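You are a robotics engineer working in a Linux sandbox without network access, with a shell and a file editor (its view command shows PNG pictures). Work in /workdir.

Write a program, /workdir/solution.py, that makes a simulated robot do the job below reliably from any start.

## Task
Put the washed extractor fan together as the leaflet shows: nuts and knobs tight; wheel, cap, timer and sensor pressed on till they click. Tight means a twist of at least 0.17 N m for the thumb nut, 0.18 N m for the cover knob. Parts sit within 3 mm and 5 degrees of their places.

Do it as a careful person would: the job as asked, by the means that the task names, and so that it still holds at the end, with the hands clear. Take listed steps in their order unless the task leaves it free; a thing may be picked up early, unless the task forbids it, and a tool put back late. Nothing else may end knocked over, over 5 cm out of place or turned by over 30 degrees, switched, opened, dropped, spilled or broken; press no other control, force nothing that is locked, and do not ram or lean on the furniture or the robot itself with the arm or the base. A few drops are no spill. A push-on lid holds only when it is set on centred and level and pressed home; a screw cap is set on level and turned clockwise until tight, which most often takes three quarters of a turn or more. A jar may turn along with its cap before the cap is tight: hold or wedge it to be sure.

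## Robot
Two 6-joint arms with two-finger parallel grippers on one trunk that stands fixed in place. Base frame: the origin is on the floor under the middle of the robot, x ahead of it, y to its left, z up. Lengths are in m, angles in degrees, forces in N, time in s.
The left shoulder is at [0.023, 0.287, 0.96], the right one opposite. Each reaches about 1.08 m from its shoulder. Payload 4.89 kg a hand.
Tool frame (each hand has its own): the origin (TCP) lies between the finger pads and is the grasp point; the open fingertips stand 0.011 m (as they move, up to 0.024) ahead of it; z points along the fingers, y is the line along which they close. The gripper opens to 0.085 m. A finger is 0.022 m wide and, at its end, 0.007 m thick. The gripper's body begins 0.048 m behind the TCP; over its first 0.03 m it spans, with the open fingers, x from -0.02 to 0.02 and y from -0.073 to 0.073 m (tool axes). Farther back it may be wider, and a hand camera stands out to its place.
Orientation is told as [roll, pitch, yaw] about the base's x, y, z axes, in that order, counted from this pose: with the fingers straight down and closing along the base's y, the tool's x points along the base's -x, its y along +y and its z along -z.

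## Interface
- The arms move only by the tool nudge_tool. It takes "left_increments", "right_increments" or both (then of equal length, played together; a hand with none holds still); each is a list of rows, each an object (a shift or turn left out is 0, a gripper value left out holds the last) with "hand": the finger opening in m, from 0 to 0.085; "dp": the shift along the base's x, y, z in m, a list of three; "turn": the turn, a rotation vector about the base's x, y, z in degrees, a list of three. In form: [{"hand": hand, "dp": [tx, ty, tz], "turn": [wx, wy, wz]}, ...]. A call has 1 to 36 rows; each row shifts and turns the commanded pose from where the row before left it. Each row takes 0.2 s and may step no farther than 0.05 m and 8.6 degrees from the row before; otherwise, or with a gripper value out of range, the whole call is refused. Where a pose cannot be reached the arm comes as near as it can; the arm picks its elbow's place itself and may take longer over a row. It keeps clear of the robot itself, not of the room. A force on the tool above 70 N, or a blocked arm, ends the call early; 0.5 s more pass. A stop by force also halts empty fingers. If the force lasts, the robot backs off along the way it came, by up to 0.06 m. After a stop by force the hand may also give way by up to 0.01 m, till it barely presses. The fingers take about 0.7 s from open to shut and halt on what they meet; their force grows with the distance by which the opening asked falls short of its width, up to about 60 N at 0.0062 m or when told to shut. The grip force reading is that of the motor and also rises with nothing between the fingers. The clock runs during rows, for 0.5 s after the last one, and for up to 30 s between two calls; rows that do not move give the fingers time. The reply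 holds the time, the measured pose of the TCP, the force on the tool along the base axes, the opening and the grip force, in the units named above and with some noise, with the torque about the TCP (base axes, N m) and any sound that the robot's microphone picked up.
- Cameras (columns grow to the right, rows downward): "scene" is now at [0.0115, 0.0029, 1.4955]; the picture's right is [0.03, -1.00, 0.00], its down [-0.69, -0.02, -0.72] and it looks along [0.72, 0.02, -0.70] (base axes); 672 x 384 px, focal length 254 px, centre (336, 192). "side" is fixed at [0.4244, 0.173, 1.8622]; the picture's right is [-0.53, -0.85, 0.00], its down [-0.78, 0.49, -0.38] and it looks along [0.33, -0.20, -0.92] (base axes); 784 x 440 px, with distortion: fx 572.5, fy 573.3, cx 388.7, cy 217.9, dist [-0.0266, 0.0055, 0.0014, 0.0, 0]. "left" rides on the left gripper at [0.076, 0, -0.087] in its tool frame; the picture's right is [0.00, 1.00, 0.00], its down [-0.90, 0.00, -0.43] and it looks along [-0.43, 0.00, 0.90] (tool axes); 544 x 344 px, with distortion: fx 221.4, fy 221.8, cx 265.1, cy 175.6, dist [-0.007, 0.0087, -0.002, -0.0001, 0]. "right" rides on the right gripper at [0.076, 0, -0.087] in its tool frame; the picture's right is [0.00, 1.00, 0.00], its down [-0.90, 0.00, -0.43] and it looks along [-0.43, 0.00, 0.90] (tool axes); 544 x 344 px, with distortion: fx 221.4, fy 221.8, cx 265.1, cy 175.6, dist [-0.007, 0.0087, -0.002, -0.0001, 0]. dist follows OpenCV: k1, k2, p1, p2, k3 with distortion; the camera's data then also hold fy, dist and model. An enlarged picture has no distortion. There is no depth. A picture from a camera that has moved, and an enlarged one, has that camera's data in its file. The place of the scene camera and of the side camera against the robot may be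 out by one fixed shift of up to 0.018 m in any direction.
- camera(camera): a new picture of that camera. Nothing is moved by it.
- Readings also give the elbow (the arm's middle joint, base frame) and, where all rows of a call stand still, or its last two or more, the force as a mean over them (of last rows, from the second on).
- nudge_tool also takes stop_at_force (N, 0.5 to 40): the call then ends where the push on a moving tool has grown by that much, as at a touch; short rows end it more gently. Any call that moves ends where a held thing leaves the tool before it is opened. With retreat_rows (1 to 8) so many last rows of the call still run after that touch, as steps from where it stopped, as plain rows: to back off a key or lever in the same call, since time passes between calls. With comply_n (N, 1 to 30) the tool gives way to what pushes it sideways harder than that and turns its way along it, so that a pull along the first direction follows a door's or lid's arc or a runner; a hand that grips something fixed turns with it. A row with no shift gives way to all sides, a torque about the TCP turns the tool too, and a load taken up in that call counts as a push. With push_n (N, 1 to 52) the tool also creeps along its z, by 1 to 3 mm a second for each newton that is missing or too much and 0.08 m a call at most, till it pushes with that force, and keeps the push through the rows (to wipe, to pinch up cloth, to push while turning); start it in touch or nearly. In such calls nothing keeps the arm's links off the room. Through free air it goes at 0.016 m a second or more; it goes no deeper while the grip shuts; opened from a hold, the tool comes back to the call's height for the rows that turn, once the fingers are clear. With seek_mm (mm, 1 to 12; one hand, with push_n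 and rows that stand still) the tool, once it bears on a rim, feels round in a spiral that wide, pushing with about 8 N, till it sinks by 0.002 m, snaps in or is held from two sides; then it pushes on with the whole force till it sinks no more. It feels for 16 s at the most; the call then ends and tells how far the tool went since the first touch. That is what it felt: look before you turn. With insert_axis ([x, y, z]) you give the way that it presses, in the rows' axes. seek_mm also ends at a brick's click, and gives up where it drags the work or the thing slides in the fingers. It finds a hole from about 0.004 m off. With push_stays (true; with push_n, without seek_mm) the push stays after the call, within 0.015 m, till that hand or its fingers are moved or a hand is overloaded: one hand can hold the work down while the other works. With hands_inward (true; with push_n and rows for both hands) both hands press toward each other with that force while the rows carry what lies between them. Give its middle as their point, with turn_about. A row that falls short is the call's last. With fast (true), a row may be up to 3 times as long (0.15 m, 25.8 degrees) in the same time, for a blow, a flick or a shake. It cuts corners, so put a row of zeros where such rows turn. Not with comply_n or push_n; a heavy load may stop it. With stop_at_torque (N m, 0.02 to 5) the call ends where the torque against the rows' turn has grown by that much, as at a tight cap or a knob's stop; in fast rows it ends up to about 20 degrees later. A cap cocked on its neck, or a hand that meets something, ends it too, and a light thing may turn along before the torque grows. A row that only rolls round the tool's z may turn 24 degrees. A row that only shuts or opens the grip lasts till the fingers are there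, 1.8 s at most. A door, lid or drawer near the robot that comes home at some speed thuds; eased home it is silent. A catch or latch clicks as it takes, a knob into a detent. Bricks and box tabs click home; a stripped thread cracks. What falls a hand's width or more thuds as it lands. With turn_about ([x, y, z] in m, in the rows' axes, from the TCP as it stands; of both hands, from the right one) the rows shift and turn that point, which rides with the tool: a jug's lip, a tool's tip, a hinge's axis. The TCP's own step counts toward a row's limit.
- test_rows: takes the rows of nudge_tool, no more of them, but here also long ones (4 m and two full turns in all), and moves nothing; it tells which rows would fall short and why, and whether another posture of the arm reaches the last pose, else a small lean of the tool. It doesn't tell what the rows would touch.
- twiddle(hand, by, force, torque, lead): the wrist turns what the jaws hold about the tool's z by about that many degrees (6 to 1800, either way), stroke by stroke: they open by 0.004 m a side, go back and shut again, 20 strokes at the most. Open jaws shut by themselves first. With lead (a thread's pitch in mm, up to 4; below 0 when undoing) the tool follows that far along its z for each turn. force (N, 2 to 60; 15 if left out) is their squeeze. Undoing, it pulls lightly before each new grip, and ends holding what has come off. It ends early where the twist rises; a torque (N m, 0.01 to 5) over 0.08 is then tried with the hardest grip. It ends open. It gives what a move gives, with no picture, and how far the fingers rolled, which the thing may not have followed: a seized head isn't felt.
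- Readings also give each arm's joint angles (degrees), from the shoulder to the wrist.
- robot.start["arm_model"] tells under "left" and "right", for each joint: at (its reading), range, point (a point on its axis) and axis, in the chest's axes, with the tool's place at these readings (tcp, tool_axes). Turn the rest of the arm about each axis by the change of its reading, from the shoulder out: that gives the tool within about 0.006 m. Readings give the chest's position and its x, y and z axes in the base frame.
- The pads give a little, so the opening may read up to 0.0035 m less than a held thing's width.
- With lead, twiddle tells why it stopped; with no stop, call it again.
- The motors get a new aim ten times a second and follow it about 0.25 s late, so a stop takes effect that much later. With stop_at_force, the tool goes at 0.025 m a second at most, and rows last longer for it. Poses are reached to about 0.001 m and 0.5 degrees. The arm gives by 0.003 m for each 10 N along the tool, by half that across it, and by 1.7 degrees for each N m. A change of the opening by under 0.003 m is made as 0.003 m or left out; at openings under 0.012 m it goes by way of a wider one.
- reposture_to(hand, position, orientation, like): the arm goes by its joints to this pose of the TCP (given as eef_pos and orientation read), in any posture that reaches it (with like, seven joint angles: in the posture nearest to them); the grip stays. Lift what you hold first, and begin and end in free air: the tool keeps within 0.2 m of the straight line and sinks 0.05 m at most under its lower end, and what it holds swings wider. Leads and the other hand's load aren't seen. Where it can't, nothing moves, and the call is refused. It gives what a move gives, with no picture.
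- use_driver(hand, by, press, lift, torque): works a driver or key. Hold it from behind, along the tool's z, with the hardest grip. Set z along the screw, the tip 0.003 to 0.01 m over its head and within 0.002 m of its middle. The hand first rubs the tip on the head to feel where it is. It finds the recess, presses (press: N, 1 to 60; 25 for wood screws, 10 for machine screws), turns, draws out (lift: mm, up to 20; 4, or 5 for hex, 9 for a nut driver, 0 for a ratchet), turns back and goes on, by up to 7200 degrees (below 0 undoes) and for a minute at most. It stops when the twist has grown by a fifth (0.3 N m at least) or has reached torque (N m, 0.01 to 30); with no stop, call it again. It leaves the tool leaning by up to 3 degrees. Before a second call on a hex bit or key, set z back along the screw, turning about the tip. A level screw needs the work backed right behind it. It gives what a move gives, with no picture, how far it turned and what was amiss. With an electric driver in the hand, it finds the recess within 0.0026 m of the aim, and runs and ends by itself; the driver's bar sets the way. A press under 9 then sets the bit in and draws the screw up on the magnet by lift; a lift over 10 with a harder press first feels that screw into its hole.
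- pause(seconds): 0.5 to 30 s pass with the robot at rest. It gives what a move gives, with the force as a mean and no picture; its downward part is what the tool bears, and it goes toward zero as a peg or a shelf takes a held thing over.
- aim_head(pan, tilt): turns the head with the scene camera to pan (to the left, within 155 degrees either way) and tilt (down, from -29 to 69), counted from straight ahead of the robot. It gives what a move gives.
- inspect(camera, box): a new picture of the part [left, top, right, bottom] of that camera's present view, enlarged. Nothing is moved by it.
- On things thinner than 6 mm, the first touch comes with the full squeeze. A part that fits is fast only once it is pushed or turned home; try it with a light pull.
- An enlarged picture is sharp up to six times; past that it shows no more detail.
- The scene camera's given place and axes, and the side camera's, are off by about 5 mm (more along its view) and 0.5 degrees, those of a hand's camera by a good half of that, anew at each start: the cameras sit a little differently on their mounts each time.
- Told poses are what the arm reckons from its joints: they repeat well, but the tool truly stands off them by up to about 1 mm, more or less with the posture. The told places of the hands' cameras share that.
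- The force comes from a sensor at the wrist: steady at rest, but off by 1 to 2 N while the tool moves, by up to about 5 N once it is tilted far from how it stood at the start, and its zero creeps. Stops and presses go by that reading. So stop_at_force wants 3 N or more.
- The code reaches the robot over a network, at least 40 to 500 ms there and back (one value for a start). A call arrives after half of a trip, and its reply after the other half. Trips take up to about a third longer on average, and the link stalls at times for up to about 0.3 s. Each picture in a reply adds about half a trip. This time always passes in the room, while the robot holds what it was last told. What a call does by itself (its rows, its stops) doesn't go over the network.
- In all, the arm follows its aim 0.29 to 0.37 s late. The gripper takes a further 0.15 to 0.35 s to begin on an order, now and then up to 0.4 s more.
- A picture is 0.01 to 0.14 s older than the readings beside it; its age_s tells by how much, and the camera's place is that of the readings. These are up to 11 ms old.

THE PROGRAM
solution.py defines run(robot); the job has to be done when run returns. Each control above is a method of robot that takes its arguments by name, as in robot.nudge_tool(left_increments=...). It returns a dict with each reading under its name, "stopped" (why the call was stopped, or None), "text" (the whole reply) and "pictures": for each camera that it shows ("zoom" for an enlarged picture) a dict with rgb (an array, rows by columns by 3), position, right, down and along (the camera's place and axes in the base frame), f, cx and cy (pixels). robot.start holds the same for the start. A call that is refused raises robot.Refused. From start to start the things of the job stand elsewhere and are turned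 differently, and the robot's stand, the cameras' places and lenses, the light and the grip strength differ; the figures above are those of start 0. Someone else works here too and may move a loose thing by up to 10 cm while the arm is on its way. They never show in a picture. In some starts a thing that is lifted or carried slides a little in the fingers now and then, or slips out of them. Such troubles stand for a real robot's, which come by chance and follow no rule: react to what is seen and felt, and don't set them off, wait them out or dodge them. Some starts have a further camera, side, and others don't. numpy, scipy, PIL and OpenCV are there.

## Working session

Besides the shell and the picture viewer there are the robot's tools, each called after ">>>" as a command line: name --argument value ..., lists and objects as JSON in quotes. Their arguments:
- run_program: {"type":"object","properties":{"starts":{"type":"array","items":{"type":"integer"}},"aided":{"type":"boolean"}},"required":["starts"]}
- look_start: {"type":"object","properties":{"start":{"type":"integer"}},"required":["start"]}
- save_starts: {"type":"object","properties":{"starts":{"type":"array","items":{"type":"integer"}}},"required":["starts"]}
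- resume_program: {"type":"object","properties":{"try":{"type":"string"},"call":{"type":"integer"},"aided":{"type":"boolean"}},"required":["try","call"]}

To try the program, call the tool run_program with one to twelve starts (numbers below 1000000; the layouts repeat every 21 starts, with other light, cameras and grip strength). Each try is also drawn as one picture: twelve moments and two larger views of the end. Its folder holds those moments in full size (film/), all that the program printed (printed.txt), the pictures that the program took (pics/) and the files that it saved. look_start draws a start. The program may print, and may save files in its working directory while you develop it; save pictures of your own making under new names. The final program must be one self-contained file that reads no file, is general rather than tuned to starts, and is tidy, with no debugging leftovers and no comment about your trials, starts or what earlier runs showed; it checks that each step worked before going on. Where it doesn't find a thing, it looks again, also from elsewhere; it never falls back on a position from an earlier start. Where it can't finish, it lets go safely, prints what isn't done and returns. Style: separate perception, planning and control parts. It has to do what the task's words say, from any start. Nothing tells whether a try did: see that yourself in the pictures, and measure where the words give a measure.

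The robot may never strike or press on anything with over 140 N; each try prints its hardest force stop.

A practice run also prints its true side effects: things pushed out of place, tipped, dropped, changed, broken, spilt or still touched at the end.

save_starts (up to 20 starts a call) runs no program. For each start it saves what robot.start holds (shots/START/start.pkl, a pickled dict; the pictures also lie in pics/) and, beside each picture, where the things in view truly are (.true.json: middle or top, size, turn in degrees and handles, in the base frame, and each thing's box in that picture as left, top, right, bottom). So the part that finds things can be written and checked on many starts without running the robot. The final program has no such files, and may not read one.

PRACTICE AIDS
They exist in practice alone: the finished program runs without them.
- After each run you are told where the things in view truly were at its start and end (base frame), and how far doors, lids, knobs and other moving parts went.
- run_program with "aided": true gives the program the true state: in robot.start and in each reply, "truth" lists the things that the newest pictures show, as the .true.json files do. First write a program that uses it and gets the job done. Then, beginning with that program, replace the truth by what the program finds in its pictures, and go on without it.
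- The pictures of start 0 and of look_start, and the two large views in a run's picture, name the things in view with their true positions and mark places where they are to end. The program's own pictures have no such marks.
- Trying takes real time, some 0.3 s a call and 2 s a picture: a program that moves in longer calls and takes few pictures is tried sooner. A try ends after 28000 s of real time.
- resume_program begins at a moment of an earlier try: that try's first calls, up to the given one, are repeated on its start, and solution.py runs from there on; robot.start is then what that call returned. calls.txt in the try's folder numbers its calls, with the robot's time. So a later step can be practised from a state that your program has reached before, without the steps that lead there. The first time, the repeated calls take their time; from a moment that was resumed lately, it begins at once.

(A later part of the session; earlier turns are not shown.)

```bash
cd /workdir/dev; cat src/40_world.py src/50_reach.py src/52_relief.py
```

```text
# ======================================================================================
# Perception: what is known of the things on the table
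# ======================================================================================

TABLE_HEIGHT = 0.74
TABLE_MIDDLE, TABLE_SPAN = np.array([0.85, 0.0, 0.0]), 0.75
LIKELY, SURE = 0.45, 0.5
FINE_REACHES = (3, 2, 1.3, 0.8, 0.5)


def slid(kind, where, values):
    """A pose shifted on the level by two values in mm and turned about its middle by a third."""
    turned = turned_about(where, apply(where, kind.shape.middle), rot_z(values[2]))
    return shifted(turned, [values[0] * MM, values[1] * MM, 0])


def is_upright(where):
    return where[2, 2] > 0.9


def lookalikes(kind, where):
    """The poses that are hard to tell from this one by the outline alone."""
    turns = {30: (0, 10, -10), 360: (0, 180)}.get(kind.period, (0,)) if is_upright(where) else (0, 90, 180, 270)
    return [slid(kind, where, (0, 0, angle)) for angle in turns]


def turned_like(kind, where, other):
    """Of the poses in which a thing looks the same as in this one, the nearest to another."""
    angle = heading((other[:3, :3] @ where[:3, :3].T)[:, 0])
    if abs(where[2, 2]) < 0.9:
        return where
    return slid(kind, where, (0, 0, angle - wrap(angle, kind.period) if kind.period else angle))


class World:
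    """The things, their poses, and the ways to bring these up to date from pictures."""

    def __init__(self):
        self.floor = TABLE_HEIGHT
        self.things = [Thing(kind) for kind in INVENTORY]
        self.plate = self.things[0]
        self.table_corners = np.zeros((0, 2))

    def standing(self):
        """The things whose place is known and that no hand holds."""
        return [thing for thing in self.things if thing.pose is not None and thing.held is None]

    def base_of(self, seat):
        return next(thing for thing in self.things if thing.kind is seat.on)

    def seat_poses(self, seat):
        return seat.poses(self.base_of(seat).pose)

    def floor_at(self, spot):
        """The height of the table, or of the plate or its cover where these are."""
        if (np.abs(apply(inverse(self.plate.pose), spot)[:2]) > PLATE_SIZE * MM / 2).any():
            return self.floor
        closed = any(thing.kind is COVER and thing.fixed for thing in self.things)
        return self.plate.pose[2, 3] + closed * COVER_HEIGHT * MM

    def on_table(self, points, margin):
        sides = ConvexHull(self.table_corners).equations
        return (points[:, :2] @ sides[:, :2].T + sides[:, 2] < -margin).all(1)

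    def screens(self, picture, subject, where):
        """Whatever else may hide a thing from a camera."""
        into = inverse(picture.camera)
        sight = unit(apply(into @ where, subject.kind.shape.middle))
        screens = [(picture.gripper, into @ picture.tool, 0.001)]
        for thing in self.things:
            if thing is not subject and not thing.lost:
                seen = into @ (thing.pose if thing.held is None else picture.tool @ thing.held)
                aside = np.linalg.norm(np.cross(apply(seen, thing.kind.shape.middle), sight))
                if aside < thing.kind.shape.radius + subject.kind.shape.radius:
                    screens.append((thing.kind.shape, seen, 0.0 if thing.fixed else 0.001))
        return screens

    def fit(self, thing, picture, place, spread, reaches):
        """Fit the values from which place makes a thing's pose; gives the fit and that pose."""
        into = inverse(picture.camera)
        screens = self.screens(picture, thing, place(np.zeros(len(spread))))
        fit = fit_edges([Sight(picture, thing.kind.shape, lambda v: into @ place(v), screens)], spread, reaches)
        return fit, place(fit.values)

    def fit_level(self, thing, guesses, picture, reaches):
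        """Of some guesses at a resting thing's pose, the one that best fits a picture's edges."""
        spread = (2 * reaches[0], 2 * reaches[0], 10)
        return max((self.fit(thing, picture, partial(slid, thing.kind, guess), spread, reaches) for guess in guesses),
                   key=lambda result: result[0].evidence)

    def find(self, thing, paint_maps):
        """Search the unexplained parts of some pictures for a thing."""
        kind, patches = thing.kind, []
        floors = [self.floor] + ([self.floor_at(self.plate.middle)] if thing.fallen else [])
        for paint_map, floor in product(paint_maps, floors):
            for guesses in Search(paint_map, kind, floor).find(TABLE_MIDDLE, TABLE_SPAN, thing.rests):
                spot = apply(guesses[0].pose, kind.shape.middle)
                if guesses[0].score > LIKELY and (not thing.fallen or self.floor_at(spot) == floor):
                    patches.append((guesses, paint_map.picture))
        best, reaches = 0.0, np.geomspace(max(4.0, kind.shape.radius / MM / 10), 1.5, 5)
        for guesses, picture in sorted(patches, key=lambda patch: -patch[0][0].score)[:6]:
            poses = [guess.pose for guess in guesses[:4] if guess.score > 0.8 * guesses[0].score]
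            fit, where = self.fit_level(thing, poses, picture, reaches)
            merit = fit.support * guesses[0].score * math.sqrt(fit.share)
            if fit.support > SURE and merit > best:
                best, thing.pose, thing.lost = merit, where, False
            trace(3, 'find', kind.name, apply(where, kind.shape.middle)[:2], heading(where[:3, 0]), 'score', guesses[0].score, 'support', fit.support, 'share', fit.share, 'merit', merit)
        trace(1, 'found' if best else 'not found', kind.name, thing.middle if best else '', best)

    def confirm(self, thing, paint_maps):
        """Follow a loose thing in the picture that shows it best; it is lost if it has left its place."""
        views = [(Search(paint_map, thing.kind, thing.floor).slide(thing.pose, 0.008), paint_map.picture)
                 for paint_map in paint_maps if np.linalg.norm((thing.middle - paint_map.picture.tool[:3, 3])[:2]) < 0.25]
        guess, picture = max(views, key=lambda view: view[0].shown, default=(None, None))
        if guess is None or guess.shown < 0.75:
            return
        fit, where = self.fit_level(thing, [guess.pose], picture, (4, 2.5, 1.5, 1))
        trace(2, 'confirm', thing.kind.name, 'score', guess.score, 'shown', guess.shown, 'support', fit.support, 'share', fit.share, 'moved', (where - thing.pose)[:2, 3] / MM)
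        if guess.score > LIKELY and fit.support > SURE:
            thing.pose = where
        elif fit.share > 0.3:
            thing.lost = True

    def update(self, pictures):
        """Check the loose things in some wide pictures, and search these for the lost ones."""
        paint_maps = [PaintMap(picture) for picture in pictures]
        for searching in (False, True):
            for thing in self.things:
                if thing.lost != searching or thing.held is not None:
                    continue
                if searching:
                    self.find(thing, paint_maps)
                elif not thing.fixed:
                    self.confirm(thing, paint_maps)
                for paint_map in [] if thing.lost else paint_maps:
                    paint_map.cover(thing.kind.shape, thing.pose, thing.kind.paints)
        for paint_map in paint_maps:
            self._note_table(paint_map)

    def _note_table(self, paint_map):
        camera = paint_map.picture.camera
        rays = paint_map.picture.rays(paint_map.table_top) @ camera[:3, :3].T
        rays = rays[rays[:, 2] < -0.5]
        corners = np.vstack([self.table_corners, camera[:2, 3] + rays[:, :2] * (self.floor - camera[2, 3]) / rays[:, 2:]])
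        if len(corners) > 3:
            self.table_corners = corners[ConvexHull(corners).vertices]

    def measure(self, thing, picture):
        """Refine a loose thing's pose from a close picture."""
        fit, where = self.fit_level(thing, lookalikes(thing.kind, thing.pose), picture, FINE_REACHES)
        trace(1, 'measure', thing.kind.name, 'support', fit.support, 'share', fit.share, 'moved', (apply(where, thing.kind.shape.middle) - thing.middle)[:2] / MM, 'turn', heading((where @ inverse(thing.pose))[:3, 0]))
        if fit.support < SURE:
            thing.lost = True
            raise Setback(f"the {thing.kind.name} is not where it was")
        thing.pose = turned_like(thing.kind, where, thing.pose)

    def measure_held(self, thing, picture):
        """Refine how a thing sits in the fingers. Its depth there is known, unless it has slid."""
        pads = pose([0, 0, 0.016])

        def place(values):
            return picture.tool @ pads @ small_pose(values) @ inverse(pads) @ thing.held

        fit, where = self.fit(thing, picture, place, (2, 1, 0.3, 0.5, 2, 1), FINE_REACHES)
        free, slipped = self.fit(thing, picture, place, (5, 1, 5, 0.5, 8, 1), (8, 5) + FINE_REACHES)
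        trace(1, 'held', thing.kind.name, fit.values, 'support', fit.support, 'share', fit.share, '| free', free.values, free.support)
        if free.support > fit.support + 0.1 or (abs(free.values[2]) > 1.5 and free.support > fit.support):
            fit, where = free, slipped
        if fit.support < SURE:
            raise Setback(f"the {thing.kind.name} has shifted in the fingers")
        thing.held = inverse(picture.tool) @ where

    def measure_seated(self, thing, picture):
        """Measure the height and yaw of a thing in its seat, where it can hardly lie off sideways."""
        def place(guess, values):
            return guess @ small_pose(values)

        fit, where = max((self.fit(thing, picture, partial(place, guess), (0.4, 0.4, 4, 1.5, 1.5, 8), FINE_REACHES)
                          for guess in lookalikes(thing.kind, thing.pose)), key=lambda result: result[0].evidence)
        trace(1, 'seated', thing.kind.name, fit.values, 'support', fit.support, 'share', fit.share)
        if fit.support < SURE or angle_between(where[:3, 2], UP) > 4:
            raise Setback(f"the {thing.kind.name} does not stand straight in its seat")
        thing.pose = pose([*thing.pose[:2, 3], where[2, 3]], rot_z(heading(where[:3, 0])))

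    def align(self, picture, subject):
        """Correct a hand's bias from how the fixed things but one show in its picture."""
        into = inverse(picture.camera)
        sights = [Sight(picture, thing.kind.shape, lambda v, at=thing.pose: into @ shifted(at, np.r_[v * MM, 0]),
                        self.screens(picture, thing, thing.pose))
                  for thing in self.things if thing.fixed and thing is not subject]
        fit = fit_edges(sights, (1, 1), (2, 1.3, 0.8, 0.5))
        trace(1, 'align', fit.values, 'support', fit.support, 'evidence', fit.evidence, 'bias', picture.eye.bias / MM)
        if fit.evidence > 10:
            picture.eye.bias[:2] -= fit.values * MM

    def calibrate(self, eye, pictures, reaches):
        """Fit a camera's mount to its pictures of the plate. The first camera settles where the
        plate is; what a later fit finds different is the bias of that hand."""
        def place(picture, values):
            return inverse(picture.camera @ small_pose(values[:6])) @ slid(PLATE, self.plate.pose, values[6:])

        sights = [Sight(picture, PLATE.shape, partial(place, picture),
                        self.screens(picture, self.plate, self.plate.pose)) for picture in pictures]
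        fit = fit_edges(sights, (4, 4, 4, 0.6, 0.6, 0.6, 6, 6, 2), reaches)
        trace(1, 'calibrate', fit.values, 'support', fit.support)
        if fit.support < SURE:
            self.plate.lost = True
            raise Setback("the base plate does not show as it should")
        eye.mount = eye.mount @ small_pose(fit.values[:6])
        if self.plate.fixed:
            eye.bias[:2] -= fit.values[6:8] * MM
        self.plate.pose = slid(PLATE, self.plate.pose, fit.values[6:] * ((0, 0, 1) if self.plate.fixed else 1))
        self.plate.fixed = True


# ======================================================================================
# Planning: where an arm reaches
# ======================================================================================

ROLL_LIMIT = 165.0

Posture = namedtuple("Posture", "slack roll bearing wrist")
Posture.__doc__ = "Reach to spare, the last joint's turn, the arm's heading, and the middles of the wrist's housings."


class Linkage:
    """The kinematics of one arm with its elbow up; the methods take stacks of tool poses."""

    def __init__(self, model, chest):
        points, axes, tcp = apply(chest, model["point"]), np.array(model["axis"]), apply(chest, model["tcp"])
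        self.base = points[0]
        links = np.array([points[3] - points[1], points[4] - points[3]])
        self.span = np.linalg.norm(np.cross(links, axes[1]), axis=1).sum()
        self.offset = (points[5] - self.base) @ axes[1]
        self.wrist = abs((tcp - points[5]) @ axes[5])
        self.hand = abs((tcp - points[5]) @ axes[6])

    def posture(self, tools):
        ahead = tools[..., :3, 2]
        centre = tools[..., :3, 3] - self.hand * ahead
        away = centre - self.base
        distance = np.maximum(np.hypot(away[..., 0], away[..., 1]), abs(self.offset))
        bearing = np.arctan2(away[..., 1], away[..., 0]) - np.arcsin(self.offset / distance)
        left = np.stack([-np.sin(bearing), np.cos(bearing), np.zeros_like(bearing)], -1)
        outward = unit(np.cross(ahead, left))
        knuckle = centre - self.wrist * outward
        forearm_end = knuckle - self.offset * left
        roll = np.arctan2(*((tools[..., :3, axis] * outward).sum(-1) * sign for axis, sign in ((1, 1), (0, -1))))
        return Posture(self.span - np.linalg.norm(forearm_end - self.base, axis=-1), np.degrees(roll),
                       np.degrees(bearing), np.stack([centre, knuckle, forearm_end], -2))

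    def leaned(self, tools, slack=0.008):
        """The poses, with the tool pointed outward where it takes that to reach them."""
        tools = np.array(tools)
        for _ in range(8):
            posture = self.posture(tools)
            bearing, lean = np.radians(posture.bearing), np.clip(slack - posture.slack, 0, 0.05) / self.hand
            axis = np.stack([np.sin(bearing), -np.cos(bearing), np.zeros_like(bearing)], -1)
            tools[..., :3, :3] = Rotation.from_rotvec(axis * lean[..., None]).as_matrix() @ tools[..., :3, :3]
        return tools

    def facing(self, position, roll=0.0):
        """The pose with the fingers straight down and the last joint at this angle."""
        return pose(position, tool_rotation(self.posture(pose(position, TOOL_DOWN)).bearing - roll))

    def tilt_and_yaw(self, tool):
        """A tool's rotation as a lean after a yaw, the yaw counted so that the last joint can follow it."""
        lean, posture = swing(-UP, tool[:3, 2]), self.posture(tool)
        yaw, near = heading(-(lean.T @ tool[:3, 0])), posture.bearing - posture.roll
        return np.r_[turn_vector(lean), near + wrap(yaw - near)]

    def between(self, start, end, step, turn_step):
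        """Poses from one to another, both included, no farther apart than these steps."""
        first, last = self.tilt_and_yaw(start), self.tilt_and_yaw(end)
        shift = end[:3, 3] - start[:3, 3]
        count = math.ceil(max(np.linalg.norm(shift) / step, np.linalg.norm(last - first) / turn_step, 1))
        parts = np.linspace(0, 1, count + 1)
        angles = first + parts[:, None] * (last - first)
        return np.array([pose(start[:3, 3] + part * shift, turn(now[:3]) @ tool_rotation(now[3]))
                         for part, now in zip(parts, angles)])


# ======================================================================================
# Planning: room for the hand
# ======================================================================================

LEAST_ROOM, AMPLE_ROOM = 2.5 * MM, 4.5 * MM
BODY_RADIUS, WRIST_RADIUS = 0.045, 0.07
BODY_AXIS = np.array([[0, 0, -z] for z in (0.11, 0.145, 0.18, 0.215)])


def surface_points(hulls, spacing):
    points = []
    for hull in hulls:
        for a, b, c in hull[ConvexHull(hull).simplices]:
            steps = np.linspace(0, 1, int(2 * max(np.linalg.norm([a - b, b - c, c - a], axis=1)) / spacing) + 2)
            u, v = (grid.reshape(-1, 1) for grid in np.meshgrid(steps, steps))
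            points.append(a + u * (b - a) + (1 - u) * v * (c - a))
    points = np.vstack(points)
    return np.vstack(hulls + [points[np.unique(np.round(points / spacing), axis=0, return_index=True)[1]]])


@lru_cache(None)
def hand_points(gap_mm):
    """Points on the fingers, and on the bulkier parts up to the camera, with the further room each wants."""
    hulls = gripper_shape(gap_mm).hulls
    camera = [extruded(rectangle(36, 36) + (84, 0), -116, -78) * MM,
              extruded(rectangle(60, 36) + (45, 0), -130, -100) * MM]
    fingers, bulk = surface_points(hulls[1:5], 0.006), surface_points(hulls[:1] + hulls[5:] + camera, 0.01)
    return np.vstack([fingers, bulk]), np.r_[np.zeros(len(fingers)), np.full(len(bulk), 1.5 * MM)]


@lru_cache(None)
def outer_points(shape):
    return surface_points(shape.hulls, max(shape.radius / 6, 0.008))


def carried(tools, points):
    """Points of the tool's frame for each of a stack of its poses."""
    return points @ tools[:, :3, :3].transpose(0, 2, 1) + tools[:, None, :3, 3]


@lru_cache(256)
def height_patches(shape, pose_bytes):
    """For each solid of a shape the first cell and the heights of the patch that it stands over."""
    where = np.frombuffer(pose_bytes).reshape(4, 4)
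    into, patches = inverse(where), []
    for (outer, inner), hull in zip(shape.solids, shape.hulls):
        cells = Relief.cells(apply(where, hull))
        first, last = cells.min(0), cells.max(0) + 1
        spots = np.mgrid[first[0]:last[0], first[1]:last[1]].reshape(2, -1).T * MM + Relief.CORNER
        starts, rays = apply(into, np.c_[spots, np.zeros(len(spots))]), into[None, :3, 2]
        bottom, top = ray_span(outer, starts, rays)
        hit = bottom < top
        if inner is not None:
            hole_bottom, hole_top = ray_span(inner, starts, rays)
            hit &= (hole_bottom > bottom) | (hole_top < top)
        patches.append((first, np.where(hit, top, 0).reshape(last - first).astype(np.float32)))
    return patches


class Relief:
    """The height of whatever stands on each square millimetre of the table."""

    CORNER, SIZE = np.array([0.3, -0.9]), np.array([1100, 1800])

    def __init__(self, floor, things):
        self.heights = np.full(self.SIZE, floor, np.float32)
        self._widened = {}
        for thing in things:
            for (row, column), patch in height_patches(thing.kind.shape, thing.pose.tobytes()):
                part = self.heights[row:row + patch.shape[0], column:column + patch.shape[1]]
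                np.maximum(part, patch, out=part)

    @classmethod
    def cells(cls, points):
        return np.clip(((points[..., :2] - cls.CORNER) / MM + 0.5).astype(int), 0, cls.SIZE - 1)

    def under(self, points, radius):
        """The greatest height within a radius of each point."""
        stride = 1 if radius < 0.01 else 4
        if radius not in self._widened:
            coarse = cv2.dilate(self.heights, np.ones((stride, stride)), anchor=(0, 0))[::stride, ::stride]
            self._widened[radius] = grown(coarse, round(radius / MM / stride))
        cells = self.cells(points) // stride
        return self._widened[radius][cells[..., 0], cells[..., 1]]

    def room(self, points):
        """How far each point is clear of things, up to 6 mm; room above them counts double."""
        return np.max([np.minimum(radius, 2 * (points[..., 2] - self.under(points, radius)))
                       for radius in (0.001, 0.003, 0.004, 0.006)], 0)

    def arm_above(self, tools, posture):
        """How far the hand's body and the wrist are above things, for each pose."""
        balls = ((carried(tools, BODY_AXIS), BODY_RADIUS), (posture.wrist, WRIST_RADIUS))
        return np.min([(at[..., 2] - radius - self.under(at, radius)).min(1) for at, radius in balls], 0)

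    def hand_room(self, tools, posture, gap):
        points, extra = hand_points(round(gap / MM))
        return np.minimum((self.room(carried(tools, points)) - extra).min(1), self.arm_above(tools, posture))
```

```bash
cd /workdir/dev; cat src/55_plans.py src/60_arm.py src/65_hands.py
```

```text
# ======================================================================================
# Planning: grasps, transfers and flights
# ======================================================================================

STEP, TURN_STEP = 0.04, 8.0
FINGER_PLAY = 5 * MM
PITCHES = (0, 10, -10, 20, -20, 30, -30, 45, -45, 60, -60)
SEAT_TILT, TABLE_TILT = 21, 61
HEADROOM, ASTRAY = 0.015, 0.1
DETOUR_COST = 3.0

Grasps = namedtuple("Grasps", "widths tools")
Transfer = namedtuple("Transfer", "cost arm width grasp goal seats")
Transfer.__doc__ = "grasp is the tool's pose in the thing's frame; seats tells whether the goal is the thing's seat."


def grasps(kind, where):
    """The ways to take a resting thing with the fingers closing level, in its own frame."""
    floor, half, widths, tools = apply(where, kind.shape.corners)[:, 2].min(), FINGER_WIDTH / 2, [], []
    for hold in kind.grips:
        across, at = where[:3, :3] @ hold.across, apply(where, hold.at)
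        if abs(across[2]) > 0.15:
            continue
        lowest = max(floor + LEAST_ROOM, where[2, 3] + hold.lowest if is_upright(where) else at[2] - 0.01)
        for side, pitch in product((90, -90), PITCHES):
            rotation = tool_rotation(heading(across) + side, pitch)
            pad = np.r_[at[:2], lowest + half * (abs(rotation[2, 0]) + abs(rotation[2, 2]))]
            tools.append(inverse(where) @ pose(pad - (tip_reach(hold.width) - half) * rotation[:, 2], rotation))
            widths.append(hold.width)
    return Grasps(np.array(widths), np.reshape(tools, (-1, 4, 4)))


def open_gap(width):
    return width + 2 * FINGER_PLAY


class Planner:
    """Plans among the things as they stand now; subject is the one that is to be moved."""

    def __init__(self, world, arms, subject=None):
        self.world, self.arms, self.subject = world, arms, subject

    @cached_property
    def relief(self):
        return Relief(self.world.floor, self.world.standing())

    @cached_property
    def others(self):
        return Relief(self.world.floor, [thing for thing in self.world.standing() if thing is not self.subject])

    @cached_property
    def loose(self):
        return Relief(self.world.floor, [t for t in self.world.standing() if t.kind.grips and not t.fixed])

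    @staticmethod
    def pose_costs(relief, arm, tools, gap, most_tilt):
        """How awkward each of a stack of tool poses is; infinite where it cannot be taken."""
        posture, tilt = arm.linkage.posture(tools), np.degrees(np.arccos(np.clip(-tools[:, 2, 2], -1, 1)))
        able = np.flatnonzero((posture.slack > 0.003) & (np.abs(posture.roll) < ROLL_LIMIT) & (tilt < most_tilt))
        room = np.zeros(len(tools))
        if len(able):
            _, first, alike = np.unique(tools[able].round(4) + 0.0, axis=0, return_index=True, return_inverse=True)
            distinct = tools[able[first]]
            room[able] = relief.hand_room(distinct, arm.linkage.posture(distinct), gap)[alike.ravel()]
        cost = (3 * (tilt / most_tilt) ** 1.5 + np.clip(AMPLE_ROOM - room, 0, None) / MM
                + np.clip(1 - posture.slack / 0.04, 0, None) ** 2 + 0.4 * (posture.roll / 180) ** 2)
        return np.where(room >= LEAST_ROOM - 1e-6, cost, np.inf)

    def grasp_costs(self, relief, places, holds, most_tilt):
        """The costs by arm, place of the thing and grasp."""
        costs = np.full((len(self.arms), len(places), len(holds.widths)), np.inf)
        for (index, arm), width in product(enumerate(self.arms), np.unique(holds.widths)):
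            tools = (places[:, None] @ holds.tools[holds.widths == width]).reshape(-1, 4, 4)
            found = self.pose_costs(relief, arm, tools, open_gap(width), most_tilt)
            costs[index][:, holds.widths == width] = found.reshape(len(places), -1)
        return costs

    def _cheapest(self, costs, holds, goals, seats):
        if not np.isfinite(costs).any():
            return Transfer(np.inf, None, None, None, None, seats)
        arm, goal, hold = np.unravel_index(np.argmin(costs), costs.shape)
        return Transfer(costs[arm, goal, hold], self.arms[arm], holds.widths[hold], holds.tools[hold], goals[goal], seats)

    def free_spots(self, near, count=16):
        """Roomy spots on the table, some way apart, the nearer ones first."""
        grid = np.mgrid[0.5:1.0:0.01, -0.5:0.5:0.01].reshape(2, -1).T
        spots = np.c_[grid, np.full(len(grid), self.world.floor)]
        radius = self.subject.kind.shape.radius
        spots = spots[self.world.on_table(spots, radius + 0.02)]
        roomy = np.array([self.others.under(spots, radius + more) < self.world.floor + MM for more in (0.02, 0.04, 0.06)])
        merit = np.where(roomy[0], 0.1 * roomy.sum(0) - np.linalg.norm((spots - near)[:, :2], axis=1), -np.inf)
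        chosen = []
        while len(chosen) < count and np.isfinite(merit).any():
            chosen.append(spots[np.argmax(merit)])
            merit[np.linalg.norm(spots - chosen[-1], axis=1) < 0.07] = -np.inf
        return chosen

    def _stop_overs(self, holds, picks, down, seat_poses):
        """Transfers to free spots where the thing rests this way down and from where it can go on:
        to its seat if it is upright there, else to stand upright."""
        kind = self.subject.kind
        usable = np.isfinite(picks).any((0, 1))
        holds, picks = Grasps(holds.widths[usable], holds.tools[usable]), picks[..., usable]
        onward = grasps(kind, kind.resting(down, 0, np.zeros(3)))
        seating = self.grasp_costs(self.others, seat_poses, onward, SEAT_TILT)
        for spot in self.free_spots((self.subject.middle + seat_poses[0, :3, 3]) / 2):
            stops, upright = (np.array([kind.resting(rest, yaw, spot) for yaw in range(0, 360, 15)]) for rest in (down, -UP))
            there = picks + self.grasp_costs(self.others, stops, holds, TABLE_TILT)
            if np.isfinite(there).any():
                last = seating if down[2] else self.grasp_costs(self.others, upright, onward, TABLE_TILT)
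                on = self.grasp_costs(self.others, stops, onward, TABLE_TILT) + last.min(1, keepdims=True)
                way = np.linalg.norm(spot - self.subject.middle) + np.linalg.norm(spot - seat_poses[0, :3, 3])
                yield self._cheapest(there + on.min((0, 2))[:, None] + DETOUR_COST + way, holds, stops, False)

    def transfer(self, seat_poses):
        """The next move of the thing: into its seat, or to the table on its way there."""
        thing = self.subject
        holds = grasps(thing.kind, thing.pose)
        picks = self.grasp_costs(self.relief, thing.pose[None], holds, TABLE_TILT)
        costs = picks + self.grasp_costs(self.others, seat_poses, holds, SEAT_TILT)
        options = [self._cheapest(costs, holds, seat_poses, True)]
        if options[0].cost > DETOUR_COST:
            options += self._stop_overs(holds, picks, -UP, seat_poses)
        for down in thing.kind.lies + thing.kind.tumbles:
            if down[2] == 0 and not any(np.isfinite(option.cost) for option in options):
                options += self._stop_overs(holds, picks, down, seat_poses)
        best = min(options, key=lambda option: option.cost)
        if not np.isfinite(best.cost):
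            raise Setback(f"no way was found to take the {thing.kind.name} to its place")
        return best

    def way_down(self, arm):
        """Where on the table an arm can best put down what it holds."""
        thing, options = self.subject, []
        for spot, down in product(self.free_spots(arm.tool[:3, 3]), thing.kind.lies + thing.kind.tumbles):
            stops = np.array([thing.kind.resting(down, yaw, spot) for yaw in range(0, 360, 15)])
            costs = self.pose_costs(self.others, arm, stops @ inverse(thing.held), open_gap(arm.gap), TABLE_TILT)
            options.append((costs.min() + np.linalg.norm(spot - arm.tool[:3, 3]), stops[np.argmin(costs)]))
        cost, stop = min(options, key=lambda option: option[0], default=(np.inf, None))
        if not np.isfinite(cost):
            raise Setback(f"there is no room to put the {thing.kind.name} down")
        return stop

    def upright_tool(self, position, gap, yaws, arms=None):
        """The best arm and pose for working straight down at a place, at one of these yaws."""
        options = []
        for arm in arms or self.arms:
            tools = arm.linkage.leaned([pose(position, tool_rotation(yaw)) for yaw in yaws], 0.004)
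            costs = self.pose_costs(self.others, arm, tools, gap, SEAT_TILT)
            options.append((costs.min(), arm, tools[np.argmin(costs)]))
        cost, arm, tool = min(options, key=lambda option: option[0])
        if not np.isfinite(cost):
            raise Setback("there is no room for the hand")
        return arm, tool

    def sweep(self, position, gap):
        """The best arm for turning something at a place, and the yaws from and to which it is free to."""
        options = []
        for arm in self.arms:
            yaws = arm.linkage.posture(pose(position, TOOL_DOWN)).bearing - np.arange(-160, 161, 5)
            costs = self.pose_costs(self.others, arm, np.array([pose(position, tool_rotation(y)) for y in yaws]), gap, SEAT_TILT)
            ends = np.flatnonzero(np.diff(np.r_[0, np.isfinite(costs), 0])).reshape(-1, 2)
            options += [(costs[a:b].min() + 20 / (b - a), arm, yaws[a], yaws[b - 1]) for a, b in ends if b - a > 12]
        if not options:
            raise Setback("there is no room to turn the hand")
        return min(options, key=lambda option: option[0])[1:]

    def flight(self, arm, end, gaps):
        """Poses from where an arm is to another pose: up, across above everything, and down;
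        with the number of the first one that is up."""
        linkage, start = arm.linkage, arm.tool
        loads = [apply(t.held, outer_points(t.kind.shape)) for t in self.world.things if t.held is not None]
        points = np.vstack([hand_points(round(gap / MM))[0] for gap in gaps] + loads)
        slack = np.clip(linkage.posture(np.array([start, end])).slack.min(), 0.003, 0.008)
        across = linkage.between(start, end, STEP, TURN_STEP)
        apart = np.abs(np.subtract.outer(*[np.arange(len(across))] * 2))
        for _ in range(3):
            tools = linkage.leaned(across, slack)
            at = carried(tools, points)
            tops = np.maximum(self.relief.under(at, 0.02), self.loose.under(at, ASTRAY))
            above = np.minimum((at[..., 2] - tops).min(1), self.relief.arm_above(tools, linkage.posture(tools)))
            wanted = across[:, 2, 3] + np.maximum(HEADROOM - above, 0)
            across[:, 2, 3] = (wanted - 0.02 * np.maximum(apart - 1, 0)).max(1)
        up, down = (linkage.between(a, b, 0.02, TURN_STEP) for a, b in ((start, across[0]), (across[-1], end)))
        corners = [start, *linkage.leaned(np.vstack([up[1:], across, across[-1:], down[:-1]]), slack), end]
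        legs = [linkage.between(a, b, 1.2 * STEP, 8.4)[1:] for a, b in zip(corners, corners[1:])]
        return np.vstack([[start], *legs]), sum(map(len, legs[:len(up) - 1]))


# ======================================================================================
# Control: one arm
# ======================================================================================

MOST_ROWS = 36
STILL = {"dp": [0, 0, 0]}


class Arm:
    """Moves one arm and keeps its latest readings."""

    def __init__(self, robot, side):
        self.robot, self.side, self.reply = robot, side, robot.start
        chest = pose(robot.start["chest position"], np.array(robot.start["chest axes"]).T)
        self.linkage = Linkage(robot.start["arm_model"][side], chest)
        self.outward = np.sign(self.linkage.base[1])
        self.eye = Eye(robot, self)
        self.clicks = 0

    def reading(self, name):
        return np.array(self.reply[f"{self.side}_{name}"], float)

    @property
    def tool(self):
        rotation = Rotation.from_euler("xyz", self.reading("orientation"), degrees=True).as_matrix()
        return pose(self.reading("eef_pos") + self.eye.bias, rotation @ TOOL_DOWN)

    @property
    def gap(self):
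        return float(self.reading("finger_gap"))

    def play(self, rows, **options):
        """Run rows, in as many calls as it takes; tells whether something stopped them."""
        for first in range(0, len(rows), MOST_ROWS):
            increments = {f"{self.side}_increments": rows[first:first + MOST_ROWS]}
            self.reply = self.robot.nudge_tool(**increments, **options)
            self.clicks += len(re.findall(r"heard:.*(snap|click)", self.reply["text"]))
            notes = [re.sub(r" \((left|right) hand\)|; the commanded.*|the force on the tool changed by as much as was asked", "", l)[:260] for l in self.reply["text"].split("\n") if not l.startswith(("left_", "right_", "chest", "head ", "clock", "left joints", "right joints"))]
            trace(3 - bool(notes or options), self.side, self.reply["clock"], len(rows), options or '', self.tool[:3, 3], self.reading("orientation"), 'F', self.reading("force"), 'T', self.reading("wrist_torque")[2], 'gap', self.gap / MM, *notes)
            if self.reply["stopped"]:
                return True
        return False

    @staticmethod
    def rows(poses):
        return [{"dp": (b[:3, 3] - a[:3, 3]).tolist(), "turn": turn_vector(b[:3, :3] @ a[:3, :3].T).tolist()}
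                for a, b in zip(poses, poses[1:])]

    def rows_to(self, target, step):
        return self.rows(self.linkage.between(self.tool, target, step, TURN_STEP))

    def miss(self, target):
        """The distance and the angle by which the tool is off a pose."""
        off = inverse(target) @ self.tool
        return np.linalg.norm(off[:3, 3]), np.linalg.norm(turn_vector(off[:3, :3]))

    def follow(self, poses, gap=None, gap_row=0):
        """Go through free air along poses that begin with the present one, changing the gap in some row."""
        rows = self.rows(poses) + [STILL]
        if gap is not None and abs(gap - self.gap) > 0.0015:
            rows[gap_row:gap_row] = [{"hand": gap}] + [STILL] * 2
        stopped = self.play(rows)
        distance, angle = self.miss(poses[-1])
        if stopped or distance > 0.006 or angle > 4:
            raise Setback(f"the {self.side} arm fell short ({self.reply['stopped'] or 'out of reach'})")

    def glide(self, target, step=0.02):
        self.follow(self.linkage.between(self.tool, target, step, TURN_STEP))

    def settle(self, target, within=0.3 * MM):
        """Get to a pose close by as exactly as the joints allow."""
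        for _ in range(5):
            distance, angle = self.miss(target)
            if math.hypot(*(self.tool - target)[:2, 3]) < within and distance < 0.001 and angle < 0.4:
                return
            self.glide(target, step=0.01)

    def feel(self, target, force, step=0.002):
        """Go slowly to a pose; tells whether the tool touched something on the way."""
        return self.play(self.rows_to(target, step) + [STILL], stop_at_force=force)

    def set_gap(self, gap):
        self.play([{"hand": float(np.clip(gap, 0, WIDEST_GAP))}, STILL, STILL])


# ======================================================================================
# Control: moving and looking among the things
# ======================================================================================

PARKING = (0.42, 0.58, 1.1)
SURVEY_HEIGHT = 1.06
# x, y (toward the arm's own side), yaw and pitch of the tool
SURVEYS = (((0.66, 0.42, 0, 0), (0.84, 0.40, 0, 0), (0.78, 0.10, 0, -30), (0.80, 0.10, 0, 0), (0.66, 0.08, 0, 0)),
           ((0.70, 0.60, -60, 0), (0.86, 0.25, 90, 0), (0.80, 0.05, 150, 0), (0.64, 0.20, -90, 0)))
BARE_SPOT = np.array([-60, 65, 0]) * MM


class Hands:
    """Both arms; one is at work while the other waits aside."""

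    def __init__(self, robot, world):
        self.world = world
        self.arms = [Arm(robot, side) for side in ("left", "right")]
        self.working = None

    def planner(self, subject=None):
        return Planner(self.world, self.arms, subject)

    def fly(self, arm, target, gap=None):
        """Go to a pose by a safe way; the fingers change their gap once they are above things."""
        poses, risen = self.planner().flight(arm, target, [arm.gap] + ([] if gap is None else [gap]))
        arm.follow(poses, gap, risen)

    def park(self, arm):
        self.fly(arm, arm.linkage.facing(np.multiply(PARKING, (1, arm.outward, 1))))

    def travel(self, arm, target, gap=None):
        if self.working not in (None, arm):
            self.park(self.working)
        self.working = arm
        self.fly(arm, target, gap)

    def survey(self, stations):
        """Look the table over with both hands."""
        pictures = []
        for arm in self.arms:
            for x, y, yaw, pitch in stations:
                station = pose((x, y * arm.outward, SURVEY_HEIGHT), tool_rotation(yaw * arm.outward, pitch))
                self.travel(arm, arm.linkage.leaned(station), gap=0)
                pictures.append(arm.eye.wide())
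        self.world.update(pictures)

    def search(self, things):
        """Survey the table, from more and more places, till these things are found."""
        for stations in SURVEYS * 2:
            if any(thing.lost for thing in things):
                self.survey(stations)
        for thing in things:
            if thing.lost:
                raise Setback(f"the {thing.kind.name} is nowhere to be seen")

    def calibrate(self, arm):
        """Learn a camera's mount and its hand's bias from views of the plate and a touch on it."""
        plate, eye, pictures = self.world.plate, arm.eye, []
        for height, roll in ((0.29, 0), (0.17, 130), (0.17, 0), (0.17, -130)):
            self.travel(arm, arm.linkage.leaned(arm.linkage.facing(plate.pose[:3, 3] + UP * height, roll)), gap=0)
            pictures.append(eye.zoom(plate.corners, 0.01))
        self.world.calibrate(eye, pictures, (10, 7, 4, 2.5, 1.5, 1))
        spot = apply(plate.pose, BARE_SPOT) + UP * tip_reach(0)
        bearing = arm.linkage.posture(pose(spot, TOOL_DOWN)).bearing
        for rolls in (range(-160, 0, 10), range(0, 161, 10)):
            _, tool = self.planner().upright_tool(spot + UP * 0.01, 0, bearing - np.array(rolls), [arm])
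            self.travel(arm, tool)
            pictures.append(eye.wide())
        if not arm.feel(shifted(tool, -UP * 0.02), 4):
            raise Setback("the base plate was not felt")
        eye.bias[2] += spot[2] - arm.tool[2, 3]
        self.world.calibrate(eye, pictures, (2.5, 1.5, 1, 0.7, 0.5))
        trace(1, 'mount', (inverse(CAMERA_MOUNT) @ eye.mount)[:3, 3] / MM, turn_vector((inverse(CAMERA_MOUNT) @ eye.mount)[:3, :3]), 'bias', eye.bias / MM, 'plate', plate.pose[:3, 3], heading(plate.pose[:3, 0]))

    def look_down(self, arm, position, yaw, gap):
        self.travel(arm, arm.linkage.leaned(pose(position, tool_rotation(yaw))), gap)
        self.world.update([arm.eye.wide()])

    def find_again(self, thing):
        """Look for a lost thing round the place where it was, and then all over the table."""
        arm = min(self.arms, key=lambda arm: np.linalg.norm(arm.linkage.base - thing.middle))
        for roll in (0, 120, -120):
            if thing.lost:
                away = np.linalg.norm((thing.middle - arm.linkage.base)[:2])
                position = thing.middle + (arm.linkage.base - thing.middle) * max(1 - 0.86 / away, 0)
                position[2] = self.world.floor + 0.22
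                self.look_down(arm, position, heading(position - arm.linkage.base) - roll, 0)
        self.search([thing])

    def look_at_loose(self, arm, thing, yaw, gap):
        """From above a loose thing, bring its pose and those of its neighbours up to date."""
        seen_at = thing.middle
        self.look_down(arm, np.r_[seen_at[:2], max(thing.corners[:, 2].max() + 0.08, self.world.floor + 0.13)], yaw, gap)
        if thing.lost or np.linalg.norm(thing.middle - seen_at) > 0.025:
            raise Setback(f"the {thing.kind.name} is not where it was")
        self.world.measure(thing, arm.eye.zoom(thing.corners, 0.008))

    def look_at_seated(self, arm, thing):
        """A picture of a thing on the plate, from where a hand is, in which the plate lines up."""
        picture = arm.eye.zoom(thing.corners, 0.02)
        self.world.align(picture, thing)
        return picture
```

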